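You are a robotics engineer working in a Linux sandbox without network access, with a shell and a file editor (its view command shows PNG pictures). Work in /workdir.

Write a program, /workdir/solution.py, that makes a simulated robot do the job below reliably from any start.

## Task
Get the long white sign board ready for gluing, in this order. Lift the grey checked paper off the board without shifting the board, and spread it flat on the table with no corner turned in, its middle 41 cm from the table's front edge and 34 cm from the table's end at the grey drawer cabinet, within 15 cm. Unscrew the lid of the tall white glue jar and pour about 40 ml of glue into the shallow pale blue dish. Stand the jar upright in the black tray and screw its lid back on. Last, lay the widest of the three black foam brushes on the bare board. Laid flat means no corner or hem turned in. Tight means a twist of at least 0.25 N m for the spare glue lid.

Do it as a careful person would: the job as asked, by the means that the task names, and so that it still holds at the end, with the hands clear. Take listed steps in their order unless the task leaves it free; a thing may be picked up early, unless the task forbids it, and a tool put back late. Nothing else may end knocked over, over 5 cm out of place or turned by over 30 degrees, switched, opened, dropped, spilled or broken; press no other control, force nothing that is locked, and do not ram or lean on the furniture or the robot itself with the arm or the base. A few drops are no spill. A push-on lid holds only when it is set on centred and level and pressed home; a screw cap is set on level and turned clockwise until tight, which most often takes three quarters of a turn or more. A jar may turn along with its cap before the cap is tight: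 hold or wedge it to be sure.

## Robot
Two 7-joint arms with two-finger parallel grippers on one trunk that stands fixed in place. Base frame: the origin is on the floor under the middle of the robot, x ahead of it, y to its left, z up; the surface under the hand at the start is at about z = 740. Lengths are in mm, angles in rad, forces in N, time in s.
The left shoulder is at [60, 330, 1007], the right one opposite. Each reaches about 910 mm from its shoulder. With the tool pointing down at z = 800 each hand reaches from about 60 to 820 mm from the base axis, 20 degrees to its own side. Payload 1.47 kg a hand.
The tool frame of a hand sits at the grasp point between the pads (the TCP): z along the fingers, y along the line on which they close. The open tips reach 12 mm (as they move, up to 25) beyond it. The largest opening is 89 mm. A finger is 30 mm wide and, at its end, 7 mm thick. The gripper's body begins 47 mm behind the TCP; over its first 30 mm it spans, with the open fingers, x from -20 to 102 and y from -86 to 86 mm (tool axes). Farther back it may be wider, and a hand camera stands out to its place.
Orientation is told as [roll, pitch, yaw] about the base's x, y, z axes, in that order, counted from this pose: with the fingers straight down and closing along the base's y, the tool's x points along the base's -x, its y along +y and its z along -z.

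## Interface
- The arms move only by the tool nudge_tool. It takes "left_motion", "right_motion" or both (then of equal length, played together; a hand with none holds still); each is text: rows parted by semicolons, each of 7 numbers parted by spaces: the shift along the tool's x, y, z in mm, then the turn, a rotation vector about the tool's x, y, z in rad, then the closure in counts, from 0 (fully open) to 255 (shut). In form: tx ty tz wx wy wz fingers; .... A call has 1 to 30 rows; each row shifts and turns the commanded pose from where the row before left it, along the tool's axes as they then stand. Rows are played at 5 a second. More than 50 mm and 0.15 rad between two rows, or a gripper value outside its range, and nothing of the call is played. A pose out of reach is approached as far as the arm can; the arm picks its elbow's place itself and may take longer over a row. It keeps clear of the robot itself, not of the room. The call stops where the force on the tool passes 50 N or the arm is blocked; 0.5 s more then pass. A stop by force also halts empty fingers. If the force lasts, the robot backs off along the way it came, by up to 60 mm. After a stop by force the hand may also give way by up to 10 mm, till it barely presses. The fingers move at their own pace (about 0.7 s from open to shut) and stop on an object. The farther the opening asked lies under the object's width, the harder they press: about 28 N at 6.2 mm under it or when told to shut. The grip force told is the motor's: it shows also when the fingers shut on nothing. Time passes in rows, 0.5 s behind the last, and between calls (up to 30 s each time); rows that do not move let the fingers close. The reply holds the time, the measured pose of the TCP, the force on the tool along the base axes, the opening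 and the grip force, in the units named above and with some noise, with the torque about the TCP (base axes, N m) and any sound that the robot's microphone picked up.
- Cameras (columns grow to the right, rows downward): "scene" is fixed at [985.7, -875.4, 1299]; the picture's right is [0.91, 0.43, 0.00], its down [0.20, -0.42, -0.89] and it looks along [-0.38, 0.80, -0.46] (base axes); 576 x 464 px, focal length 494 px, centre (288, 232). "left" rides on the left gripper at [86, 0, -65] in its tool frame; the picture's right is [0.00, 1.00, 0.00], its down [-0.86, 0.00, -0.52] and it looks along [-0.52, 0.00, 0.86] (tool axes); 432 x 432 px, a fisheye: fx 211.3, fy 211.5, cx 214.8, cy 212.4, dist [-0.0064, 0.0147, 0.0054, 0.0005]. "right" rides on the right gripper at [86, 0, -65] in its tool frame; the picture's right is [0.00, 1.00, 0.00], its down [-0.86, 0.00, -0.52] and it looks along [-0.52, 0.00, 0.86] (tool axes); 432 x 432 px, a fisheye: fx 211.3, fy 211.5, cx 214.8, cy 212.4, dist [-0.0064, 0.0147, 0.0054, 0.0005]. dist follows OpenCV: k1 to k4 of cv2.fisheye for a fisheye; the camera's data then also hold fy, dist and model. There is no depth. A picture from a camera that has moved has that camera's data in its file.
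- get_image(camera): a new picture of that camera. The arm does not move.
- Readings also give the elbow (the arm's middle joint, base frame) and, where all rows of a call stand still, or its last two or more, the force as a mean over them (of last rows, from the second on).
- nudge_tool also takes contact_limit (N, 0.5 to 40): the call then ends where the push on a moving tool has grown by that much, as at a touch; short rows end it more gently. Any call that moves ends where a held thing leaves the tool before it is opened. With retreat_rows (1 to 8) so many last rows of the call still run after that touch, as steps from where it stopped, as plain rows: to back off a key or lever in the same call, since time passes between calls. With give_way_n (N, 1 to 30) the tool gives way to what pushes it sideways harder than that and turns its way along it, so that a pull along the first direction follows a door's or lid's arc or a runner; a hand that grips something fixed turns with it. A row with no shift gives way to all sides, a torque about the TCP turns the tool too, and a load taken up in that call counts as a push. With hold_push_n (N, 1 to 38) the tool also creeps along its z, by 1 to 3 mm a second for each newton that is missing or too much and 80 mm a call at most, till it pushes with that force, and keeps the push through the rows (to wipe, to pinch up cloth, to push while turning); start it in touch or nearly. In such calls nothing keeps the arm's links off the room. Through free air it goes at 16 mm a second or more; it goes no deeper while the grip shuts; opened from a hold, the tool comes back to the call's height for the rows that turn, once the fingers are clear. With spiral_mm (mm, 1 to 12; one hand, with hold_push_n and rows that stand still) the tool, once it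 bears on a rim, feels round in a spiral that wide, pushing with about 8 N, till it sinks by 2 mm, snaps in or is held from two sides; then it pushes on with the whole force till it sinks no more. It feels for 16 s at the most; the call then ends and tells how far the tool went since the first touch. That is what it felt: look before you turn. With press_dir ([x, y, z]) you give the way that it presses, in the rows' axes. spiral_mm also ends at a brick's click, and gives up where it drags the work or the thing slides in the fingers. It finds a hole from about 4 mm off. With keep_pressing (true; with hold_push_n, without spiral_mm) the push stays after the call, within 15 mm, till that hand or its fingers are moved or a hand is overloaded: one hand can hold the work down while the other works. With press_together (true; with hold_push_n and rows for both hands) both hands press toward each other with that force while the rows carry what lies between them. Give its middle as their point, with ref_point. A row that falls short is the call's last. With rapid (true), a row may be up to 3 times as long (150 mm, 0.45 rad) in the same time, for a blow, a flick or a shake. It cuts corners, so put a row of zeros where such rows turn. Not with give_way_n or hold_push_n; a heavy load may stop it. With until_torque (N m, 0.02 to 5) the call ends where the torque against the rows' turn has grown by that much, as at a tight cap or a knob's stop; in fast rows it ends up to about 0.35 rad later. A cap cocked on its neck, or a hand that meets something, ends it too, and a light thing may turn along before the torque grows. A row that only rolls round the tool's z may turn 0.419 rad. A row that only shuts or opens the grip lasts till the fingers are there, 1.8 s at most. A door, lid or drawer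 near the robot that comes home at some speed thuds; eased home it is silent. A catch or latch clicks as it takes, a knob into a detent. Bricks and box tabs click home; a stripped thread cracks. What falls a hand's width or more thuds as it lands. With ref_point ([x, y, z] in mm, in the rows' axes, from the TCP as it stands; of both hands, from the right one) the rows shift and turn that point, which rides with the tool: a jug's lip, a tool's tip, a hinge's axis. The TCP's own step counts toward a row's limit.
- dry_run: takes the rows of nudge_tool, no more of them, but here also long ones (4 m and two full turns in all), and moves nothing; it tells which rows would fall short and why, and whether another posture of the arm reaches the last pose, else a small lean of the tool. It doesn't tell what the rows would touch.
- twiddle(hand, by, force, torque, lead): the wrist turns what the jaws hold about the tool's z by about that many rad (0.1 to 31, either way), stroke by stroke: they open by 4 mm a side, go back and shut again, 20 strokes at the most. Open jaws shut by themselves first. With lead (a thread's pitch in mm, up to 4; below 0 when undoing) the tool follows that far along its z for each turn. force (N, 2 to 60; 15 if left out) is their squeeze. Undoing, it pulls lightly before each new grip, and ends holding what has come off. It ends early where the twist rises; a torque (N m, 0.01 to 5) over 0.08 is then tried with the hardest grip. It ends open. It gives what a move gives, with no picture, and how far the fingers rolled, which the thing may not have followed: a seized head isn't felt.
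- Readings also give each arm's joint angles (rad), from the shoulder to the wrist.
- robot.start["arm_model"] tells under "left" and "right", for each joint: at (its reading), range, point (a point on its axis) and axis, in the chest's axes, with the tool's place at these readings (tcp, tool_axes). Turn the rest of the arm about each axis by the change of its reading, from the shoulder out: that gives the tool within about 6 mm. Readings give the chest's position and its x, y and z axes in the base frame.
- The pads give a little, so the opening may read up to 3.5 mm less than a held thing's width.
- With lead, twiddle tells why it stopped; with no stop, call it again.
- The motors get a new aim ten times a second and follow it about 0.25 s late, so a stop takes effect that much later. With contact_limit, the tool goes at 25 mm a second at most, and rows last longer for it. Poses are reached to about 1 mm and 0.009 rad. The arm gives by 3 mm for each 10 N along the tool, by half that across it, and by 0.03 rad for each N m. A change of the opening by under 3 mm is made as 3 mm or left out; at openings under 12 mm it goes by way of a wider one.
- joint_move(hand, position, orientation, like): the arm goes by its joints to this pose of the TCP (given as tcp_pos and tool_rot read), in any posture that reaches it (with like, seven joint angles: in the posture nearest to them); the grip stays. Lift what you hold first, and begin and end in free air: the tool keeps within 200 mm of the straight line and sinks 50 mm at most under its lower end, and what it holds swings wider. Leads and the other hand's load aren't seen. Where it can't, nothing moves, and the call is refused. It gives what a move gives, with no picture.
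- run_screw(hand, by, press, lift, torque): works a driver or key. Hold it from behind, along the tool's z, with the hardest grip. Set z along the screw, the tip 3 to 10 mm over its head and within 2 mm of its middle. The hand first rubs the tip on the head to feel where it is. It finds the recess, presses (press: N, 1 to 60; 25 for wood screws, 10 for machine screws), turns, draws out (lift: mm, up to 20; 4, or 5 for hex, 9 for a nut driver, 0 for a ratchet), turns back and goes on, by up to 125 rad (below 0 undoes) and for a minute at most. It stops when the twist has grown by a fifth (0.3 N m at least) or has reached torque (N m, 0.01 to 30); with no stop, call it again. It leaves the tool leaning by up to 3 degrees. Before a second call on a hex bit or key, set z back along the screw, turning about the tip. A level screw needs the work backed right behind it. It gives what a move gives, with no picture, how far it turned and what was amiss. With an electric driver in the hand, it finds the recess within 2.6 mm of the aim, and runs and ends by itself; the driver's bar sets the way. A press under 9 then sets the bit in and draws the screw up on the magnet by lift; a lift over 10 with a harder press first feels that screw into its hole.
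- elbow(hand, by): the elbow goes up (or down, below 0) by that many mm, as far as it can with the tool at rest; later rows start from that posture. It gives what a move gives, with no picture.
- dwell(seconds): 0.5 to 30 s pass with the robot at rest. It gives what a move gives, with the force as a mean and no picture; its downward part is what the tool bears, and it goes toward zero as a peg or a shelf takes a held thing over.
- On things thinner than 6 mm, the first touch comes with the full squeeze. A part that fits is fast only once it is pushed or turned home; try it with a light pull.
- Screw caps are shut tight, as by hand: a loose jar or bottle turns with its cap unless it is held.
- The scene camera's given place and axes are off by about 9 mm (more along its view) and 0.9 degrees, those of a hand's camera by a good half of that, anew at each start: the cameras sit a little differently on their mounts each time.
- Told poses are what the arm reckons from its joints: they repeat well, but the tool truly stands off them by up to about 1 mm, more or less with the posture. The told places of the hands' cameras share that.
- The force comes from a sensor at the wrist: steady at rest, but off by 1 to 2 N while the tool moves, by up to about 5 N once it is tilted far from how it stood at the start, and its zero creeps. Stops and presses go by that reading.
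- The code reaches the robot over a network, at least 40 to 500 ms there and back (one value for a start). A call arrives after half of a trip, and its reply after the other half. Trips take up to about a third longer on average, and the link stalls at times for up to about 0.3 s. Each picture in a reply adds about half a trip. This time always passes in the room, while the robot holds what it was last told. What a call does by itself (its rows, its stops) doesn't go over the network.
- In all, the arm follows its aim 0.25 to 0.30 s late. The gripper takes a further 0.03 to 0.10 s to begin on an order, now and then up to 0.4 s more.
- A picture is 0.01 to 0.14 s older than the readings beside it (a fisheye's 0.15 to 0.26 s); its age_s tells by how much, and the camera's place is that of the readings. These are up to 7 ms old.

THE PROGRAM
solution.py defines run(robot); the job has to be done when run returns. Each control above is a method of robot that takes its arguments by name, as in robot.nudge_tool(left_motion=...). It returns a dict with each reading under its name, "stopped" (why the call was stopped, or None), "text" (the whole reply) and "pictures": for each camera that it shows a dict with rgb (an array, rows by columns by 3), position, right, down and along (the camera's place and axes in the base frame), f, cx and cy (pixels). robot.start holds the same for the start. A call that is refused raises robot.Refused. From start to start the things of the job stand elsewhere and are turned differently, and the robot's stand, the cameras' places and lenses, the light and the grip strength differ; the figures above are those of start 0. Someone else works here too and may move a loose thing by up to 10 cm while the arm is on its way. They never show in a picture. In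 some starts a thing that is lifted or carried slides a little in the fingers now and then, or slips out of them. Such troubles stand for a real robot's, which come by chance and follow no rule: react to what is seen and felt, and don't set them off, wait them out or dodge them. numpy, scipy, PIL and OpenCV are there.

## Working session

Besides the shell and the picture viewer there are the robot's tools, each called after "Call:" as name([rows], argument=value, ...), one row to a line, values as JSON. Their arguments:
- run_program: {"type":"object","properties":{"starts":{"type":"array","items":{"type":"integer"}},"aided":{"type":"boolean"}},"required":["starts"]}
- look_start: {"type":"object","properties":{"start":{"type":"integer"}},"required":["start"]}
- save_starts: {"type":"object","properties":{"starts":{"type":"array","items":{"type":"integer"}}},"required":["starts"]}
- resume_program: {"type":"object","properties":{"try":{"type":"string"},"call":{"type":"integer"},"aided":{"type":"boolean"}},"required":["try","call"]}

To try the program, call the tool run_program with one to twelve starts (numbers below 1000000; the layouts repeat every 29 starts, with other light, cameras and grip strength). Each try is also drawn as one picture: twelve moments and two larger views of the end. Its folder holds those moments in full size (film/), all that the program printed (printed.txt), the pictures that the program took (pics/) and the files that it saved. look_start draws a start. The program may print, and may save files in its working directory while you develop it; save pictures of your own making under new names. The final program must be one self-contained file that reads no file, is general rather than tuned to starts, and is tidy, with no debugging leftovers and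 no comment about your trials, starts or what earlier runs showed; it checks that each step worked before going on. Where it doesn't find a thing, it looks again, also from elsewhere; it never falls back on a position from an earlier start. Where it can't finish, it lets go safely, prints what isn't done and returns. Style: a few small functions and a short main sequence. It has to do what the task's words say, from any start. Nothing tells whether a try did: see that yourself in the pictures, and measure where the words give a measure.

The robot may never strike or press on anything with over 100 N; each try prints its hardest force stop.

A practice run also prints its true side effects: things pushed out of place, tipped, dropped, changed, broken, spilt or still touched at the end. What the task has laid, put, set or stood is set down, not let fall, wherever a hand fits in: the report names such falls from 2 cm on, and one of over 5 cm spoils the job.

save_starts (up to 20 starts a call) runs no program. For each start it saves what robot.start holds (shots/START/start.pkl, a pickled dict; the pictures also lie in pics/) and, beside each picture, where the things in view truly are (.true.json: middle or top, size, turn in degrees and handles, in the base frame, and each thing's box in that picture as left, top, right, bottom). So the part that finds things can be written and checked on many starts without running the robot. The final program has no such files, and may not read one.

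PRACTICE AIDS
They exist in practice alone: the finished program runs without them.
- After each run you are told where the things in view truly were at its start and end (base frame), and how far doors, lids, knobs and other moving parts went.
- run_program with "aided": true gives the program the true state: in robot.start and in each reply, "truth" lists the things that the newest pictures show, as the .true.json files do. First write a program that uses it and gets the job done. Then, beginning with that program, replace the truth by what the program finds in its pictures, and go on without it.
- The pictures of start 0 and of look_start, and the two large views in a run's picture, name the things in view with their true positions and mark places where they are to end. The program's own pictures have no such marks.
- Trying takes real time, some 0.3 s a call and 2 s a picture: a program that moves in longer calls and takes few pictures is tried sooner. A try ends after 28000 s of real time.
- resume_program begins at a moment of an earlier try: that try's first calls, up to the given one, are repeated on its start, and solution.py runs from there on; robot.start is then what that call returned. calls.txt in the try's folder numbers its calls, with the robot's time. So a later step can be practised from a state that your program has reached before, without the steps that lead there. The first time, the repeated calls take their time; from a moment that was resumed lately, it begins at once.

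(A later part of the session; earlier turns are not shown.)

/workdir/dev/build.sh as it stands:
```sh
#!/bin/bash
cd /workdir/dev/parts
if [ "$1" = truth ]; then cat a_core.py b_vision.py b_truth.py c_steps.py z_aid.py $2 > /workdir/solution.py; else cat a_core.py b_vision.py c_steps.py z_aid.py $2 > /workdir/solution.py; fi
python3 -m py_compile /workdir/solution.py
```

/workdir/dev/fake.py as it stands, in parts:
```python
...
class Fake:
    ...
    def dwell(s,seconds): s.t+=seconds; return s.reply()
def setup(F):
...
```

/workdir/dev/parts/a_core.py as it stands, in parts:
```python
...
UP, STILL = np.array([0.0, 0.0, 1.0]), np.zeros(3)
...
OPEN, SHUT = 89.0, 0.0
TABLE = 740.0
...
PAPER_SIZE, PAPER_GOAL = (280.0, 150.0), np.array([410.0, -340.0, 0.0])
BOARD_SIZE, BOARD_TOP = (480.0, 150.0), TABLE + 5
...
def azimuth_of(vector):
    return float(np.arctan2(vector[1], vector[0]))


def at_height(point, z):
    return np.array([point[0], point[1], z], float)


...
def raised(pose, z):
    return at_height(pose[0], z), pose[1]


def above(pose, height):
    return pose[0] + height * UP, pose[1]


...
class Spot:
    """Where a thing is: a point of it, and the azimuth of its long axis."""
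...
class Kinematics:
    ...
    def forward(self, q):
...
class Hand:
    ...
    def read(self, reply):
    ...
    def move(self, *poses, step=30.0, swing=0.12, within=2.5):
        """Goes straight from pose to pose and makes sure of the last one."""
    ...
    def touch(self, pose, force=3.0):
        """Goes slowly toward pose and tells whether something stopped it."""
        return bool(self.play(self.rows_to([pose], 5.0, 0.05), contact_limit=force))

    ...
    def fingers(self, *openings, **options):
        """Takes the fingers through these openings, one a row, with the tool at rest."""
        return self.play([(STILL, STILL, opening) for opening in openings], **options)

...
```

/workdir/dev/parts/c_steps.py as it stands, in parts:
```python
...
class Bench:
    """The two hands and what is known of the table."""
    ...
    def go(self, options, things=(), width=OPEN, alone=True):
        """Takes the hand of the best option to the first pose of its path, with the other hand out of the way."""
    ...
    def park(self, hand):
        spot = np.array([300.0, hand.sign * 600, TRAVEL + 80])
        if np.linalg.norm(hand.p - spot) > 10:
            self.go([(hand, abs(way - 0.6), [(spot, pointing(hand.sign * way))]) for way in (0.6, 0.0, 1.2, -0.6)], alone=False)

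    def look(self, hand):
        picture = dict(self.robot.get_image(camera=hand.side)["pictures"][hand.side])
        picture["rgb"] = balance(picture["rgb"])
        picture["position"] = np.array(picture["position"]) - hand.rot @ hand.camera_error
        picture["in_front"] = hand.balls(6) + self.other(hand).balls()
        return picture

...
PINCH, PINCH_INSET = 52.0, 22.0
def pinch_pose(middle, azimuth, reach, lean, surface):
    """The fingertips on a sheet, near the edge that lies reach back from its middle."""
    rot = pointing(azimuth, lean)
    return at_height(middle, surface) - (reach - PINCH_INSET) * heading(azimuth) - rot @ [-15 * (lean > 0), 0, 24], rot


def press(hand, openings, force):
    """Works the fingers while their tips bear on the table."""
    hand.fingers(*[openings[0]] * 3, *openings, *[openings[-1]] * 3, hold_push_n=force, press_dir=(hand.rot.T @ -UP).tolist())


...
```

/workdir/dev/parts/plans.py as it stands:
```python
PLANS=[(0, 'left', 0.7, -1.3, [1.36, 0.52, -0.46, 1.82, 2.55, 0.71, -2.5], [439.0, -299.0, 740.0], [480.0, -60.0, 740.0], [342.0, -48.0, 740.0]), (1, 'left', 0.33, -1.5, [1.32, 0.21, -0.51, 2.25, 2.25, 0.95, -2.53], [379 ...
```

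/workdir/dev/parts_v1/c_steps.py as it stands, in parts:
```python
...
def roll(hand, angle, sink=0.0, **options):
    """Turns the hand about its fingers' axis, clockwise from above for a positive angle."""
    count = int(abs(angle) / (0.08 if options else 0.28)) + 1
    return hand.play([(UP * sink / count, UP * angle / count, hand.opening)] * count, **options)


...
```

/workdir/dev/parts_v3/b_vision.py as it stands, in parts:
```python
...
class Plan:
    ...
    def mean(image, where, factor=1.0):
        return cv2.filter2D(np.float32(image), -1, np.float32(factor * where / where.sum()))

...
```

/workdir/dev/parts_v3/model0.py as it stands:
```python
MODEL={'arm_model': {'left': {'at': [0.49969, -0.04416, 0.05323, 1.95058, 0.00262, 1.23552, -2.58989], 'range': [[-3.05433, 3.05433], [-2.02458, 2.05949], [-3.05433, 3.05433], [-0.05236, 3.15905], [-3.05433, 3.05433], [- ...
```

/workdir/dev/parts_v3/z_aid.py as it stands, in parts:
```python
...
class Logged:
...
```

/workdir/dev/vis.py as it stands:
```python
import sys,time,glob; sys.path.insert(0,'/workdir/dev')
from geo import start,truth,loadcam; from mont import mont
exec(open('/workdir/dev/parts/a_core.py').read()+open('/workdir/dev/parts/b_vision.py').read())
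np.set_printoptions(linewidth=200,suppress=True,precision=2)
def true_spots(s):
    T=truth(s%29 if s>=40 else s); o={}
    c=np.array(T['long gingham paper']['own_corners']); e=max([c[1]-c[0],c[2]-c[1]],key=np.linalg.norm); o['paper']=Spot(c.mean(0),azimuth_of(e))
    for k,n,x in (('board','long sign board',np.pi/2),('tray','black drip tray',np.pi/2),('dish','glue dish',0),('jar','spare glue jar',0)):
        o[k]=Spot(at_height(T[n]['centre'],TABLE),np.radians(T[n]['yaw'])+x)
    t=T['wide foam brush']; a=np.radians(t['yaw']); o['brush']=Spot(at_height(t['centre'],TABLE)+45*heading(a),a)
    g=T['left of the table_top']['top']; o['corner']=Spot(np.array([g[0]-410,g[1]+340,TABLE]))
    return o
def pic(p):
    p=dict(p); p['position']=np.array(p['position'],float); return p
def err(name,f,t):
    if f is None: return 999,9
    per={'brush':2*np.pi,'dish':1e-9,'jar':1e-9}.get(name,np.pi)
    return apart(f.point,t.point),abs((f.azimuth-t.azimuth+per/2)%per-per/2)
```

```bash
cd /workdir/dev; head -12 ../runs/024_start0/printed.txt | cut -c1-200; cat > dbg3.py <<'EOF'
from fake import *
exec(open('parts/plans.py').read())
F=Fake(0); setup(F); b=Bench(Logged(F))
for h in b.hands: b.park(h); print(h.joints)
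for n, side, room, az, q, jar, dish, tray in PLANS:
    if q[3] < 2.3 and side == "left" and n not in (4, 6, 11, 12, 18): continue
    h=b.hands[side=='right']; t=np.linspace(0,1,40)[:,None]; Q=h.joints*(1-t)+np.array(q)*t
    p,r,j,_=h.arm.forward(Q); d=p[-1]-p[0]; s=((p-p[0])@d/(d@d)).clip(0,1)
    w=j[-1,5]-h.arm.shoulder
    print(n,side,az,'dev %.0f sink %.0f'%(np.linalg.norm(p-p[0]-s[:,None]*d,axis=1).max(),min(p[0,2],p[-1,2])-p[:,2].min()),'wrist',w.round(),'elbow',(j[-1,3]-h.arm.shoulder).round(),'tcp',p[-1].round())
EOF
OMP_NUM_THREADS=1 python3 dbg3.py
```

```text
1 right 1.5 1.5 [-1.45, -0.26, 1.03, 2.63, 1.3, 1.81, -2.6] [-1.36, -0.22, 0.96, 2.62, 1.29, 1.77, -2.58] {'every row is in reach': ''}
3 left -1.7 -1.7 [1.34, 0.02, -0.58, 2.47, 1.99, 1.07, -2.54] [1.07, 0.02, -0.31, 2.47, 2.0, 1.06, -2.54] {'every row is in reach': ''}
3 right 1.7 1.5 [-1.26, -0.44, 0.97, 2.73, 1.29, 1.97, -2.65] [-1.17, -0.39, 0.9, 2.73, 1.28, 1.92, -2.64] {'every row is in reach': ''}
4 left -2.3 -2.3 [0.51, 0.89, 0.09, 1.19, 1.27, 1.59, -2.09] [0.49, 0.96, 0.12, 1.08, 1.25, 1.6, -2.05] {'every row is in reach': ''}
4 right 1.5 1.5 [-1.32, 0.22, 1.0, 2.35, 1.14, 1.46, -2.44] [-1.24, 0.2, 0.92, 2.34, 1.15, 1.48, -2.45] {'every row is in reach': ''}
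5 right 1.5 1.5 [-1.34, 0.18, 1.01, 2.38, 1.16, 1.48, -2.46] [-1.26, 0.16, 0.93, 2.38, 1.17, 1.5, -2.47] {'every row is in reach': ''}
6 left -1.7 -1.5 [-0.47, 0.37, 1.03, 2.24, 1.57, 0.95, -2.46] [-0.44, 0.35, 0.99, 2.23, 1.58, 0.96, -2.46] {'every row is in reach': ''}
6 right 1.7 1.7 [-1.03, 0.16, 1.03, 2.39, 1.27, 1.41, -2.46] [-0.98, 0.15, 0.98, 2.39, 1.27, 1.42, -2.46] {'every row is in reach': ''}
7 left -1.5 -1.7 [-1.2, -0.07, 1.09, 2.53, 1.47, 1.5, -2.5] [-1.05, -0.04, 0.94, 2.53, 1.45, 1.49, -2.5] {'every row is in reach': ''}
7 right 1.5 1.7 [1.13, 0.18, -0.54, 2.3, 2.05, 1.09, -2.48] [1.08, 0.18, -0.5, 2.3, 2.04, 1.09, -2.48] {'every row is in reach': ''}
9 right 1.9 1.7 [-0.91, 0.65, 0.86, 1.88, 0.77, 1.52, -2.24] [-0.89, 0.64, 0.84, 1.88, 0.78, 1.53, -2.25] {'every row is in reach': ''}
10 right 0.7 [-1.09, -0.89, 0.94, 3.04, 2.24, 1.57, -2.2] REFUSED it found no way there; nothing moved
[-0.85 -0.4   0.01  2.2   0.    1.35 -0.25]
[-0.85 -0.4   0.01  2.2   0.    1.35 -0.25]
1 right 1.5 dev 45 sink 17 wrist [ 261. -104.   69.] elbow [ 39.  54. 290.] tcp [ 377. -206.  969.]
3 left -1.7 dev 164 sink 0 wrist [ 237. -226.   68.] elbow [ 39. -42. 292.] tcp [ 309. -132.  971.]
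3 right 1.7 dev 44 sink 10 wrist [244. -57.  72.] elbow [ 11. 107. 278.] tcp [ 310. -153.  970.]
4 left -2.3 dev 197 sink 0 wrist [ 506. -318.   45.] elbow [ 225. -131.  144.] tcp [ 458. -208.  970.]
4 right 1.5 dev 74 sink 43 wrist [ 338. -129.   63.] elbow [ 65. -78. 280.] tcp [ 462. -229.  970.]
5 right 1.5 dev 72 sink 41 wrist [ 330. -126.   64.] elbow [ 62. -68. 283.] tcp [ 455. -227.  970.]
6 left -1.7 dev 151 sink 29 wrist [ 347. -179.   63.] elbow [137.  19. 263.] tcp [423. -86. 970.]
6 right 1.7 dev 88 sink 39 wrist [350. -11.  66.] elbow [ 76. -40. 285.] tcp [ 428. -104.  972.]
7 left -1.5 dev 63 sink 22 wrist [309.  30.  67.] elbow [ 45. -13. 294.] tcp [432. 132. 970.]
7 right 1.5 dev 134 sink 0 wrist [306. 215.  65.] elbow [ 66.  76. 280.] tcp [429. 115. 971.]
9 right 1.9 dev 89 sink 48 wrist [ 467. -103.   50.] elbow [ 157. -137.  213.] tcp [ 508. -191.  969.]
10 right 0.7 dev 26 sink 0 wrist [160. -20.  50.] elbow [-59. 204. 208.] tcp [ 440. -245.  971.]
11 left -1.3 dev 310 sink 0 wrist [ 266. -493.   61.] elbow [  66. -229.  178.] tcp [ 441. -374.  972.]
12 left -1.5 dev 369 sink 0 wrist [ 123. -533.   63.] elbow [  -1. -229.  190.] tcp [ 249. -431.  968.]
13 left -1.5 dev 93 sink 0 wrist [ 206. -121.   60.] elbow [ -81. -115.  262.] tcp [337. -20. 970.]
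14 left -1.3 dev 66 sink 0 wrist [195. -82.  57.] elbow [ -96. -140.  245.] tcp [374.  37. 972.]
15 left -1.5 dev 224 sink 0 wrist [ 177. -319.   72.] elbow [ 27. -83. 285.] tcp [ 286. -218.  969.]
15 right 1.5 dev 36 sink 10 wrist [ 185. -137.   77.] elbow [ 46. 124. 267.] tcp [ 289. -240.  970.]
16 right 1.5 dev 56 sink 26 wrist [ 185. -232.   77.] elbow [ 49.   8. 294.] tcp [ 289. -334.  971.]
18 left -1.5 dev 358 sink 0 wrist [ 242. -548.   46.] elbow [  65. -257.  135.] tcp [ 382. -449.  971.]
20 left -1.5 dev 140 sink 0 wrist [ 144. -177.   56.] elbow [-129.  -81.  256.] tcp [276. -76. 969.]
21 right 1.5 dev 75 sink 42 wrist [ 348. -106.   64.] elbow [ 72. -76. 279.] tcp [ 474. -207.  972.]
23 right 0.7 dev 36 sink 0 wrist [168.  48.  48.] elbow [-117.  176.  210.] tcp [ 448. -177.  971.]
25 left -1.5 dev 139 sink 0 wrist [ 238. -165.   71.] elbow [ 29.   5. 296.] tcp [352. -64. 972.]
25 right 1.7 dev 67 sink 14 wrist [284.  11.  68.] elbow [ 17.  64. 290.] tcp [359. -82. 972.]
26 left -1.5 dev 226 sink 0 wrist [ 152. -291.   76.] elbow [ 24. -46. 293.] tcp [ 256. -189.  970.]
26 right 1.5 dev 49 sink 14 wrist [ 117. -111.   50.] elbow [-188.  -70.  220.] tcp [ 257. -212.  970.]
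27 left -1.5 dev 61 sink 0 wrist [210. -57.  61.] elbow [ -73. -144.  250.] tcp [340.  45. 970.]
28 right 1.3 dev 52 sink 25 wrist [ 286. -121.   66.] elbow [ 47.  -3. 294.] tcp [ 453. -240.  969.]
```

```bash
cd /workdir; sed -n 19,33p runs/023_start60/calls.txt; python3 - <<'EOF'
import json,glob
print(glob.glob('shots/0/*'))
t=json.load(open(glob.glob('shots/0/*scene*.true.json')[0])) if glob.glob('shots/0/*scene*.true.json') else None
print(str(t)[:900])
EOF
```

```text
19 34.5 s get_image
20 36.4 s nudge_tool
21 37.9 s nudge_tool
22 47.3 s nudge_tool
23 50.9 s nudge_tool
24 51.7 s nudge_tool
25 56.7 s nudge_tool
26 57.7 s nudge_tool
27 62.1 s nudge_tool
28 63.7 s nudge_tool
29 64.5 s nudge_tool
30 66.6 s nudge_tool
31 67.8 s joint_move
32 67.8 s get_image
33 76.6 s joint_move
['shots/0/start.pkl', 'shots/0/pics']
None
```

```bash
cd /workdir/dev; cat parts/model0.py > parts/x2.py; cat >> parts/x2.py <<'EOF'

def show(b, hand, tag):
    r = b.robot.get_image(camera="scene")
    for t in r["truth"]:
        if "paper" in t["name"]: print(tag, {k: v for k, v in t.items() if k not in ("box", "name", "size", "handles")})

def run(robot):
    robot = Logged(robot); robot.start = {**robot.start, **MODEL, **robot.dwell(seconds=0.5)}
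    b = Bench(robot); hand = b.hands[0]; hand.opening = SHUT; lay = hand.pose
    down = (hand.rot.T @ -UP).tolist()
    show(b, hand, "pinched"); print(hand.p, hand.force)
    for o in (SHUT, 14, 24, 34, 44, 54, 64, 76, 88):
        hand.fingers(o, o, o, hold_push_n=5, press_dir=down); print(o, hand.width, hand.p, hand.force)
    show(b, hand, "open")
    hand.move(above(lay, 60), step=10); b.look(hand); show(b, hand, "lifted")
    for start, force in ((30, 8), (30, 12)):
        hand.opening = start
        hand.move(above(lay, 10)); hand.touch(above(lay, -15))
        press(hand, np.linspace(start, OPEN, 12), force); print(hand.p, hand.force)
        hand.move(above(lay, 60), step=10); b.look(hand); show(b, hand, "pass %s %s" % (start, force))
EOF
bash build.sh dev x2.py
```

```text
(no output)
```

Call:
resume_program(try="023_start60", call=26, aided=true)

```text
start 60: the program ran to its end; ended at 96 s after 29 calls; force stops 0; side effects: none; picture: runs/025_start60/film.png
truly, at the start (base frame, mm): long gingham paper middle [761.0, -10.0, 745.0], its own corners [[670.0, 120.0, 745.0], [602.0, -15.0, 745.0], [853.0, -140.0, 745.0], [920.0, -6.0, 745.0]], 100% lying open; left of the table top [635.0, 270.0, 740.0], turned -90.0 degrees; spare glue jar middle [410.0, -292.0, 788.0], turned -97.0 degrees; glue dish middle [480.0, 40.0, 757.0], turned -90.0 degrees; black drip tray top [286.0, 20.0, 743.0], turned 3.0 degrees; wide foam brush middle [446.0, -445.0, 746.0], turned 100.0 degrees; long sign board middle [841.0, -45.0, 742.0], turned -113.0 degrees; spare glue lid middle [410.0, -292.0, 832.0], turned -97.0 degrees; black drip tray middle [286.0, 18.0, 748.0], turned 3.0 degrees; wide foam brush head middle [432.0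, -368.0, 747.0]; house-shaped wooden box middle [643.0, -339.0, 758.0], turned -130.0 degrees; red house plaque middle [639.0, -343.0, 749.0], turned -130.0 degrees
truly, at the end (base frame, mm): long gingham paper middle [621.0, 363.0, 750.0], its own corners [[478.0, 415.0, 746.0], [482.0, 300.0, 743.0], [761.0, 292.0, 740.0], [756.0, 442.0, 740.0]], 95% lying open; left of the table top [635.0, 270.0, 740.0], turned -90.0 degrees; spare glue jar middle [410.0, -292.0, 788.0], turned -97.0 degrees; glue dish middle [480.0, 40.0, 757.0], turned -90.0 degrees; black drip tray top [286.0, 20.0, 743.0], turned 3.0 degrees; wide foam brush middle [446.0, -445.0, 746.0], turned 100.0 degrees; long sign board middle [841.0, -45.0, 742.0], turned -113.0 degrees; blue rag middle [589.0, 516.0, 743.0], its own corners [[507.0, 586.0, 743.0], [519.0, 439.0, 743.0], [665.0, 447.0, 746.0], [655.0, 594.0, 743.0]], 100% lying open; black drip tray middle [286.0, 18.0, 748.0], turned 3.0 degrees; narrow foam brush middle [863.0, 321.0, 746.0], turned -4.0 degrees; pine shelf block middle [762.0, 525.0, 749.0], turned -94.0 degrees; medium foam brush middle [868.0, 370.0, 746.0], turned 2.0 degrees; spare glue lid middle [410.0, -292.0, 832.0], turned -97.0 degrees; wide foam brush head middle [432.0, -368.0, 747.0]; narrow foam brush head middle [938.0, 316.0, 747.0]; medium foam brush head middle [942.0, 373.0, 747.0]
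pinched {'centre': [621.0, 283.0, 752.0], 'corners': [[767.0, 229.0, 740.0], [744.0, 377.0, 740.0], [474.0, 305.0, 740.0], [488.0, 217.0, 740.0]], 'top_z': 778.0, 'own_corners': [[474.0, 305.0, 740.0], [488.0, 217.0, 740.0], [767.0, 229.0, 740.0], [744.0, 377.0, 740.0]], 'lies_open': 0.88}
[514.6 272.4 776.5] [-0.19  0.01  0.5 ]
0.0 1.4 [514.  271.8 771.7] [-0.16 -0.13  1.24]
14 14.0 [514.6 271.9 768. ] [-0.18  0.01  1.2 ]
24 24.1 [514.3 272.3 766.2] [-1.   -0.05  3.98]
34 33.5 [514.7 272.2 765.7] [-1.03 -0.01  4.41]
44 43.6 [514.  271.9 764.7] [-0.49 -0.63  4.19]
54 54.0 [514.2 272.3 763.1] [-1.   -0.51  4.11]
64 64.4 [514.3 272.2 761.2] [-0.95 -0.12  3.7 ]
76 76.0 [514.6 272.3 757.8] [-0.96 -0.06  3.49]
88 88.9 [514.7 272.5 753.1] [-0.61 -0.09  2.2 ]
open {'centre': [622.0, 304.0, 748.0], 'corners': [[764.0, 237.0, 740.0], [755.0, 387.0, 740.0], [477.0, 352.0, 742.0], [485.0, 237.0, 743.0]], 'top_z': 768.0, 'own_corners': [[477.0, 352.0, 742.0], [485.0, 237.0, 743.0], [764.0, 237.0, 740.0], [755.0, 387.0, 740.0]], 'lies_open': 0.95}
lifted {'centre': [621.0, 304.0, 750.0], 'corners': [[763.0, 237.0, 740.0], [754.0, 387.0, 740.0], [477.0, 352.0, 746.0], [484.0, 237.0, 743.0]], 'top_z': 771.0, 'own_corners': [[477.0, 352.0, 746.0], [484.0, 237.0, 743.0], [763.0, 237.0, 740.0], [754.0, 387.0, 740.0]], 'lies_open': 0.95}
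   call 18 nudge_tool MOVED long gingham paper [622. 306. 747.] -> [623. 336. 746.] tilt None in hand [107. -34.  20.] -> [107. -65.   7.]
[515.8 272.1 752.5] [-1.26 -0.06  5.17]
pass 30 8 {'centre': [621.0, 335.0, 749.0], 'corners': [[762.0, 265.0, 740.0], [756.0, 415.0, 740.0], [478.0, 386.0, 746.0], [483.0, 271.0, 743.0]], 'top_z': 770.0, 'own_corners': [[478.0, 386.0, 746.0], [483.0, 271.0, 743.0], [762.0, 265.0, 740.0], [756.0, 415.0, 740.0]], 'lies_open': 0.95}
   call 25 nudge_tool MOVED long gingham paper [621. 335. 748.] -> [622. 360. 749.] tilt None in hand [106. -64.  18.] -> [105. -89.   2.]
[516.  271.6 751. ] [-1.66  0.43  8.52]
pass 30 12 {'centre': [621.0, 363.0, 750.0], 'corners': [[761.0, 292.0, 740.0], [756.0, 442.0, 740.0], [478.0, 415.0, 746.0], [482.0, 300.0, 743.0]], 'top_z': 771.0, 'own_corners': [[478.0, 415.0, 746.0], [482.0, 300.0, 743.0], [761.0, 292.0, 740.0], [756.0, 442.0, 740.0]], 'lies_open': 0.95}
```

```bash
cd /workdir/dev; cat > parts/x3.py <<'EOF'

import os
VARIANTS = {2: (0, 52, 2), 31: (0, 36, 0), 60: (0, 36, 2), 89: (1, 52, 0), 118: (1, 36, 2), 147: (0, 52, 1)}

def show(b, tag):
    r = b.robot.get_image(camera="scene")
    for t in r["truth"]:
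        if "paper" in t["name"]:
            c = np.array(t["own_corners"]); print(tag, t["centre"], "open", t["lies_open"], "top", t["top_z"], "sides", np.linalg.norm((c - np.roll(c, 1, 0))[:, :2], axis=1).round(), c[:, 2])

def run(robot):
    print(os.getcwd(), os.listdir("."))
    return
EOF
bash build.sh dev x3.py
```

```text
(no output)
```

Call:
run_program(starts=[2], aided=true)

```text
start 2: the program ran to its end; ended at 0 s after 0 calls; force stops 0; side effects: none; picture: runs/026_start2/film.png
truly, at the start (base frame, mm): long gingham paper middle [761.0, -10.0, 745.0], its own corners [[670.0, 120.0, 745.0], [602.0, -15.0, 745.0], [853.0, -140.0, 745.0], [920.0, -6.0, 745.0]], 100% lying open; left of the table top [635.0, 270.0, 740.0], turned -90.0 degrees; spare glue jar middle [410.0, -292.0, 788.0], turned -97.0 degrees; glue dish middle [480.0, 40.0, 757.0], turned -90.0 degrees; black drip tray top [286.0, 20.0, 743.0], turned 3.0 degrees; wide foam brush middle [446.0, -445.0, 746.0], turned 100.0 degrees; long sign board middle [841.0, -45.0, 742.0], turned -113.0 degrees; spare glue lid middle [410.0, -292.0, 832.0], turned -97.0 degrees; wide foam brush head middle [432.0, -368.0, 747.0]; black drip tray middle [286.0, 18.0, 748.0], turned 3.0 degrees; house-shaped wooden box middle [643.0, -339.0, 758.0], turned -130.0 degrees; red house plaque middle [639.0, -343.0, 749.0], turned -130.0 degrees
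truly, at the end (base frame, mm): long gingham paper middle [761.0, -10.0, 745.0], its own corners [[670.0, 120.0, 745.0], [602.0, -15.0, 745.0], [853.0, -140.0, 745.0], [920.0, -6.0, 745.0]], 100% lying open; left of the table top [635.0, 270.0, 740.0], turned -90.0 degrees; spare glue jar middle [410.0, -292.0, 788.0], turned -97.0 degrees; glue dish middle [480.0, 40.0, 757.0], turned -90.0 degrees; black drip tray top [286.0, 20.0, 743.0], turned 3.0 degrees; wide foam brush middle [446.0, -445.0, 746.0], turned 100.0 degrees; long sign board middle [841.0, -45.0, 742.0], turned -113.0 degrees; spare glue lid middle [410.0, -292.0, 832.0], turned -97.0 degrees; wide foam brush head middle [432.0, -368.0, 747.0]; black drip tray middle [286.0, 18.0, 748.0], turned 3.0 degrees; house-shaped wooden box middle [643.0, -339.0, 758.0], turned -130.0 degrees; red house plaque middle [639.0, -343.0, 749.0], turned -130.0 degrees
/workdir/runs/026_start2 ['.link', 'solution.py', 'printed.txt', 'pics']
```

```bash
cd /workdir/dev; python3 - <<'EOF'
s=open('parts/x3.py').read()
s=s[:s.index('def run')]+'''
def run(robot):
    global PINCH_INSET
    parity, pinch, mode = VARIANTS[int(os.getcwd().split("start")[-1])][:3]; print("variant", parity, pinch, mode)
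    T = {t["name"]: t for t in robot.start["truth"]}; c = np.array(T["long gingham paper"]["own_corners"])
    sides = c - np.roll(c, 1, 0); long = sides[np.linalg.norm(sides, axis=1).argmax()]
    paper = Spot(at_height(c.mean(0), TABLE), azimuth_of(long)); goal = np.array(T["left of the table top"]["centre"], float)
    b = Bench(Logged(robot)); options, carry = [], TABLE + 135
    for hand, quarter, lean, azimuth in itertools.product(b.hands, (parity, parity + 2), np.arange(0, 0.85, 0.1), (-0.3, 0.0, 0.3)):
        reach = PAPER_SIZE[quarter % 2] / 2
        take = pinch_pose(paper.point, paper.azimuth + quarter * np.pi / 2, reach, lean, BOARD_TOP)
        lay = pinch_pose(goal, azimuth, reach, lean, TABLE)
        options.append((hand, lean + abs(azimuth), [raised(take, carry), take, raised(take, carry), raised(lay, carry), lay]))
    hand, (_, take, lift, over, lay) = b.go(options, [], pinch)
    hand.opening = pinch
    hand.move(above(take, 12)); hand.touch(above(take, -12))
    press(hand, np.linspace(pinch, SHUT, 8), 6)
    hand.move(lift, step=10); print("lean", take[1][:, 2].round(2), "width", hand.width)
    hand.move(over, above(lay, 14), step=18, swing=0.07)
    hand.touch(above(lay, -12), 2); show(b, "down")
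    if mode == 0:
        press(hand, np.linspace(SHUT, pinch + 12, 12), 5)
    if mode == 1:
        hand.fingers(14, 20, 26, 26); show(b, "ajar"); hand.touch(above(lay, -12), 4)
        press(hand, np.linspace(26, 70, 12), 14)
    if mode == 2:
        hand.fingers(14, 22, 30, 30)
        hand.move(above(lay, 50), step=10); show(b, "let go"); b.look(hand)
        hand.fingers(SHUT, SHUT); hand.touch(above(lay, -12), 8); print(hand.p - lay[0]); show(b, "pressed")
    hand.move(above(lay, 70), step=10); b.look(hand); show(b, "end")
'''
open('parts/x3.py','w').write(s)
EOF
bash build.sh dev x3.py
```

```text
(no output)
```

Call:
run_program(starts=[2,31,60,89,118,147], aided=true)

```text
start 2: the program crashed; ended at 0 s after 0 calls; force stops 0; side effects: none; picture: runs/027_start2/film.png
truly, at the start (base frame, mm): long gingham paper middle [761.0, -10.0, 745.0], its own corners [[670.0, 120.0, 745.0], [602.0, -15.0, 745.0], [853.0, -140.0, 745.0], [920.0, -6.0, 745.0]], 100% lying open; left of the table top [635.0, 270.0, 740.0], turned -90.0 degrees; spare glue jar middle [410.0, -292.0, 788.0], turned -97.0 degrees; glue dish middle [480.0, 40.0, 757.0], turned -90.0 degrees; black drip tray top [286.0, 20.0, 743.0], turned 3.0 degrees; wide foam brush middle [446.0, -445.0, 746.0], turned 100.0 degrees; long sign board middle [841.0, -45.0, 742.0], turned -113.0 degrees; spare glue lid middle [410.0, -292.0, 832.0], turned -97.0 degrees; wide foam brush head middle [432.0, -368.0, 747.0]; black drip tray middle [286.0, 18.0, 748.0], turned 3.0 degrees; house-shaped wooden box middle [643.0, -339.0, 758.0], turned -130.0 degrees; red house plaque middle [639.0, -343.0, 749.0], turned -130.0 degrees
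truly, at the end (base frame, mm): long gingham paper middle [761.0, -10.0, 745.0], its own corners [[670.0, 120.0, 745.0], [602.0, -15.0, 745.0], [853.0, -140.0, 745.0], [920.0, -6.0, 745.0]], 100% lying open; left of the table top [635.0, 270.0, 740.0], turned -90.0 degrees; spare glue jar middle [410.0, -292.0, 788.0], turned -97.0 degrees; glue dish middle [480.0, 40.0, 757.0], turned -90.0 degrees; black drip tray top [286.0, 20.0, 743.0], turned 3.0 degrees; wide foam brush middle [446.0, -445.0, 746.0], turned 100.0 degrees; long sign board middle [841.0, -45.0, 742.0], turned -113.0 degrees; spare glue lid middle [410.0, -292.0, 832.0], turned -97.0 degrees; wide foam brush head middle [432.0, -368.0, 747.0]; black drip tray middle [286.0, 18.0, 748.0], turned 3.0 degrees; house-shaped wooden box middle [643.0, -339.0, 758.0], turned -130.0 degrees; red house plaque middle [639.0, -343.0, 749.0], turned -130.0 degrees
variant 0 52 2
Traceback (most recent call last):
  File "solution.py", line 1262, in run
    paper = Spot(at_height(c.mean(0), TABLE), azimuth_of(long)); goal = np.array(T["left of the table top"]["centre"], float)
                                                                                 ~^^^^^^^^^^^^^^^^^^^^^^^^^
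KeyError: 'left of the table top'

start 31: the program crashed; ended at 0 s after 0 calls; force stops 0; side effects: none; picture: runs/027_start31/film.png
truly, at the start (base frame, mm): long gingham paper middle [761.0, -10.0, 745.0], its own corners [[670.0, 120.0, 745.0], [602.0, -15.0, 745.0], [853.0, -140.0, 745.0], [920.0, -6.0, 745.0]], 100% lying open; left of the table top [635.0, 270.0, 740.0], turned -90.0 degrees; spare glue jar middle [410.0, -292.0, 788.0], turned -97.0 degrees; glue dish middle [480.0, 40.0, 757.0], turned -90.0 degrees; black drip tray top [286.0, 20.0, 743.0], turned 3.0 degrees; wide foam brush middle [446.0, -445.0, 746.0], turned 100.0 degrees; long sign board middle [841.0, -45.0, 742.0], turned -113.0 degrees; spare glue lid middle [410.0, -292.0, 832.0], turned -97.0 degrees; wide foam brush head middle [432.0, -368.0, 747.0]; black drip tray middle [286.0, 18.0, 748.0], turned 3.0 degrees; house-shaped wooden box middle [643.0, -339.0, 758.0], turned -130.0 degrees; red house plaque middle [639.0, -343.0, 749.0], turned -130.0 degrees
truly, at the end (base frame, mm): long gingham paper middle [761.0, -10.0, 745.0], its own corners [[670.0, 120.0, 745.0], [602.0, -15.0, 745.0], [853.0, -140.0, 745.0], [920.0, -6.0, 745.0]], 100% lying open; left of the table top [635.0, 270.0, 740.0], turned -90.0 degrees; spare glue jar middle [410.0, -292.0, 788.0], turned -97.0 degrees; glue dish middle [480.0, 40.0, 757.0], turned -90.0 degrees; black drip tray top [286.0, 20.0, 743.0], turned 3.0 degrees; wide foam brush middle [446.0, -445.0, 746.0], turned 100.0 degrees; long sign board middle [841.0, -45.0, 742.0], turned -113.0 degrees; spare glue lid middle [410.0, -292.0, 832.0], turned -97.0 degrees; wide foam brush head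 middle [432.0, -368.0, 747.0]; black drip tray middle [286.0, 18.0, 748.0], turned 3.0 degrees; house-shaped wooden box middle [643.0, -339.0, 758.0], turned -130.0 degrees; red house plaque middle [639.0, -343.0, 749.0], turned -130.0 degrees
variant 0 36 0
Traceback (most recent call last):
  File "solution.py", line 1262, in run
    paper = Spot(at_height(c.mean(0), TABLE), azimuth_of(long)); goal = np.array(T["left of the table top"]["centre"], float)
                                                                                 ~^^^^^^^^^^^^^^^^^^^^^^^^^
KeyError: 'left of the table top'

start 60: the program crashed; ended at 0 s after 0 calls; force stops 0; side effects: none; picture: runs/027_start60/film.png
truly, at the start (base frame, mm): long gingham paper middle [761.0, -10.0, 745.0], its own corners [[670.0, 120.0, 745.0], [602.0, -15.0, 745.0], [853.0, -140.0, 745.0], [920.0, -6.0, 745.0]], 100% lying open; left of the table top [635.0, 270.0, 740.0], turned -90.0 degrees; spare glue jar middle [410.0, -292.0, 788.0], turned -97.0 degrees; glue dish middle [480.0, 40.0, 757.0], turned -90.0 degrees; black drip tray top [286.0, 20.0, 743.0], turned 3.0 degrees; wide foam brush middle [446.0, -445.0, 746.0], turned 100.0 degrees; long sign board middle [841.0, -45.0, 742.0], turned -113.0 degrees; spare glue lid middle [410.0, -292.0, 832.0], turned -97.0 degrees; black drip tray middle [286.0, 18.0, 748.0], turned 3.0 degrees; wide foam brush head middle [432.0, -368.0, 747.0]; house-shaped wooden box middle [643.0, -339.0, 758.0], turned -130.0 degrees; red house plaque middle [639.0, -343.0, 749.0], turned -130.0 degrees
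truly, at the end (base frame, mm): long gingham paper middle [761.0, -10.0, 745.0], its own corners [[670.0, 120.0, 745.0], [602.0, -15.0, 745.0], [853.0, -140.0, 745.0], [920.0, -6.0, 745.0]], 100% lying open; left of the table top [635.0, 270.0, 740.0], turned -90.0 degrees; spare glue jar middle [410.0, -292.0, 788.0], turned -97.0 degrees; glue dish middle [480.0, 40.0, 757.0], turned -90.0 degrees; black drip tray top [286.0, 20.0, 743.0], turned 3.0 degrees; wide foam brush middle [446.0, -445.0, 746.0], turned 100.0 degrees; long sign board middle [841.0, -45.0, 742.0], turned -113.0 degrees; spare glue lid middle [410.0, -292.0, 832.0], turned -97.0 degrees; black drip tray middle [286.0, 18.0, 748.0], turned 3.0 degrees; wide foam brush head middle [432.0, -368.0, 747.0]; house-shaped wooden box middle [643.0, -339.0, 758.0], turned -130.0 degrees; red house plaque middle [639.0, -343.0, 749.0], turned -130.0 degrees
variant 0 36 2
Traceback (most recent call last):
  File "solution.py", line 1262, in run
    paper = Spot(at_height(c.mean(0), TABLE), azimuth_of(long)); goal = np.array(T["left of the table top"]["centre"], float)
                                                                                 ~^^^^^^^^^^^^^^^^^^^^^^^^^
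KeyError: 'left of the table top'

start 89: the program crashed; ended at 0 s after 0 calls; force stops 0; side effects: none; picture: runs/027_start89/film.png
truly, at the start (base frame, mm): long gingham paper middle [761.0, -10.0, 745.0], its own corners [[670.0, 120.0, 745.0], [602.0, -15.0, 745.0], [853.0, -140.0, 745.0], [920.0, -6.0, 745.0]], 100% lying open; left of the table top [635.0, 270.0, 740.0], turned -90.0 degrees; spare glue jar middle [410.0, -292.0, 788.0], turned -97.0 degrees; glue dish middle [480.0, 40.0, 757.0], turned -90.0 degrees; black drip tray top [286.0, 20.0, 743.0], turned 3.0 degrees; wide foam brush middle [446.0, -445.0, 746.0], turned 100.0 degrees; long sign board middle [841.0, -45.0, 742.0], turned -113.0 degrees; spare glue lid middle [410.0, -292.0, 832.0], turned -97.0 degrees; black drip tray middle [286.0, 18.0, 748.0], turned 3.0 degrees; wide foam brush head middle [432.0, -368.0, 747.0]; house-shaped wooden box middle [643.0, -339.0, 758.0], turned -130.0 degrees; red house plaque middle [639.0, -343.0, 749.0], turned -130.0 degrees
truly, at the end (base frame, mm): long gingham paper middle [761.0, -10.0, 745.0], its own corners [[670.0, 120.0, 745.0], [602.0, -15.0, 745.0], [853.0, -140.0, 745.0], [920.0, -6.0, 745.0]], 100% lying open; left of the table top [635.0, 270.0, 740.0], turned -90.0 degrees; spare glue jar middle [410.0, -292.0, 788.0], turned -97.0 degrees; glue dish middle [480.0, 40.0, 757.0], turned -90.0 degrees; black drip tray top [286.0, 20.0, 743.0], turned 3.0 degrees; wide foam brush middle [446.0, -445.0, 746.0], turned 100.0 degrees; long sign board middle [841.0, -45.0, 742.0], turned -113.0 degrees; spare glue lid middle [410.0, -292.0, 832.0], turned -97.0 degrees; black drip tray middle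 [286.0, 18.0, 748.0], turned 3.0 degrees; wide foam brush head middle [432.0, -368.0, 747.0]; house-shaped wooden box middle [643.0, -339.0, 758.0], turned -130.0 degrees; red house plaque middle [639.0, -343.0, 749.0], turned -130.0 degrees
variant 1 52 0
Traceback (most recent call last):
  File "solution.py", line 1262, in run
    paper = Spot(at_height(c.mean(0), TABLE), azimuth_of(long)); goal = np.array(T["left of the table top"]["centre"], float)
                                                                                 ~^^^^^^^^^^^^^^^^^^^^^^^^^
KeyError: 'left of the table top'

start 118: the program crashed; ended at 0 s after 0 calls; force stops 0; side effects: none; picture: runs/027_start118/film.png
truly, at the start (base frame, mm): long gingham paper middle [761.0, -10.0, 745.0], its own corners [[669.0, 120.0, 745.0], [602.0, -14.0, 745.0], [853.0, -140.0, 745.0], [920.0, -6.0, 745.0]], 100% lying open; left of the table top [635.0, 270.0, 740.0], turned -90.0 degrees; spare glue jar middle [410.0, -292.0, 788.0], turned -97.0 degrees; glue dish middle [480.0, 40.0, 757.0], turned -90.0 degrees; black drip tray top [286.0, 20.0, 743.0], turned 3.0 degrees; wide foam brush middle [446.0, -445.0, 746.0], turned 100.0 degrees; long sign board middle [841.0, -45.0, 742.0], turned -113.0 degrees; spare glue lid middle [410.0, -292.0, 832.0], turned -97.0 degrees; black drip tray middle [286.0, 19.0, 748.0], turned 3.0 degrees; wide foam brush head middle [432.0, -368.0, 747.0]
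truly, at the end (base frame, mm): long gingham paper middle [761.0, -10.0, 745.0], its own corners [[669.0, 120.0, 745.0], [602.0, -14.0, 745.0], [853.0, -140.0, 745.0], [920.0, -6.0, 745.0]], 100% lying open; left of the table top [635.0, 270.0, 740.0], turned -90.0 degrees; spare glue jar middle [410.0, -292.0, 788.0], turned -97.0 degrees; glue dish middle [480.0, 40.0, 757.0], turned -90.0 degrees; black drip tray top [286.0, 20.0, 743.0], turned 3.0 degrees; wide foam brush middle [446.0, -445.0, 746.0], turned 100.0 degrees; long sign board middle [841.0, -45.0, 742.0], turned -113.0 degrees; spare glue lid middle [410.0, -292.0, 832.0], turned -97.0 degrees; black drip tray middle [286.0, 19.0, 748.0], turned 3.0 degrees; wide foam brush head middle [432.0, -368.0, 747.0]
variant 1 36 2
Traceback (most recent call last):
  File "solution.py", line 1262, in run
    paper = Spot(at_height(c.mean(0), TABLE), azimuth_of(long)); goal = np.array(T["left of the table top"]["centre"], float)
                                                                                 ~^^^^^^^^^^^^^^^^^^^^^^^^^
KeyError: 'left of the table top'

start 147: the program crashed; ended at 0 s after 0 calls; force stops 0; side effects: none; picture: runs/027_start147/film.png
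truly, at the start (base frame, mm): long gingham paper middle [761.0, -10.0, 745.0], its own corners [[670.0, 120.0, 745.0], [602.0, -15.0, 745.0], [853.0, -140.0, 745.0], [920.0, -6.0, 745.0]], 100% lying open; left of the table top [635.0, 270.0, 740.0], turned -90.0 degrees; spare glue jar middle [410.0, -292.0, 788.0], turned -97.0 degrees; glue dish middle [480.0, 40.0, 757.0], turned -90.0 degrees; black drip tray top [286.0, 20.0, 743.0], turned 3.0 degrees; wide foam brush middle [446.0, -445.0, 746.0], turned 100.0 degrees; long sign board middle [841.0, -45.0, 742.0], turned -113.0 degrees; spare glue lid middle [410.0, -292.0, 832.0], turned -97.0 degrees; wide foam brush head middle [432.0, -368.0, 747.0]; black drip tray middle [286.0, 18.0, 748.0], turned 3.0 degrees; house-shaped wooden box middle [643.0, -339.0, 758.0], turned -130.0 degrees; red house plaque middle [639.0, -343.0, 749.0], turned -130.0 degrees
truly, at the end (base frame, mm): long gingham paper middle [761.0, -10.0, 745.0], its own corners [[670.0, 120.0, 745.0], [602.0, -15.0, 745.0], [853.0, -140.0, 745.0], [920.0, -6.0, 745.0]], 100% lying open; left of the table top [635.0, 270.0, 740.0], turned -90.0 degrees; spare glue jar middle [410.0, -292.0, 788.0], turned -97.0 degrees; glue dish middle [480.0, 40.0, 757.0], turned -90.0 degrees; black drip tray top [286.0, 20.0, 743.0], turned 3.0 degrees; wide foam brush middle [446.0, -445.0, 746.0], turned 100.0 degrees; long sign board middle [841.0, -45.0, 742.0], turned -113.0 degrees; spare glue lid middle [410.0, -292.0, 832.0], turned -97.0 degrees; wide foam brush head middle [432.0, -368.0, 747.0]; black drip tray middle [286.0, 18.0, 748.0], turned 3.0 degrees; house-shaped wooden box middle [643.0, -339.0, 758.0], turned -130.0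 degrees; red house plaque middle [639.0, -343.0, 749.0], turned -130.0 degrees
variant 0 52 1
Traceback (most recent call last):
  File "solution.py", line 1262, in run
    paper = Spot(at_height(c.mean(0), TABLE), azimuth_of(long)); goal = np.array(T["left of the table top"]["centre"], float)
                                                                                 ~^^^^^^^^^^^^^^^^^^^^^^^^^
KeyError: 'left of the table top'
```

```bash
cd /workdir/dev; sed -i 's/goal = np.array(T\["left of the table top"\]\["centre"\], float)/goal = np.array([635., 270, 740])/' parts/x3.py; bash build.sh dev x3.py; python3 - <<'EOF'
import sys,os; sys.path.insert(0,'/workdir/dev')
src=open('/workdir/dev/fake.py').read().split("if __name__")[0]; exec(src)
F=Fake(2); setup(F); F.start['truth']=[dict(name="long gingham paper",own_corners=[[670.0, 120.0, 745.0], [602.0, -15.0, 745.0], [853.0, -140.0, 745.0], [920.0, -6.0, 745.0]])]
show=lambda b,t:None
for n in (2,89,147):
    os.getcwd=lambda:'start%d'%n
    F=Fake(2); setup(F); F.start['truth']=[dict(name="long gingham paper",own_corners=[[670.0, 120.0, 745.0], [602.0, -15.0, 745.0], [853.0, -140.0, 745.0], [920.0, -6.0, 745.0]])]
    run(F)
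EOF
```

```text
variant 0 52 2
lean [ 0.  0. -1.] width 1.6
[ 0. -0.  0.]
variant 1 52 0
lean [ 0.21  0.43 -0.88] width 1.6
variant 0 52 1
lean [ 0.  0. -1.] width 1.6
```

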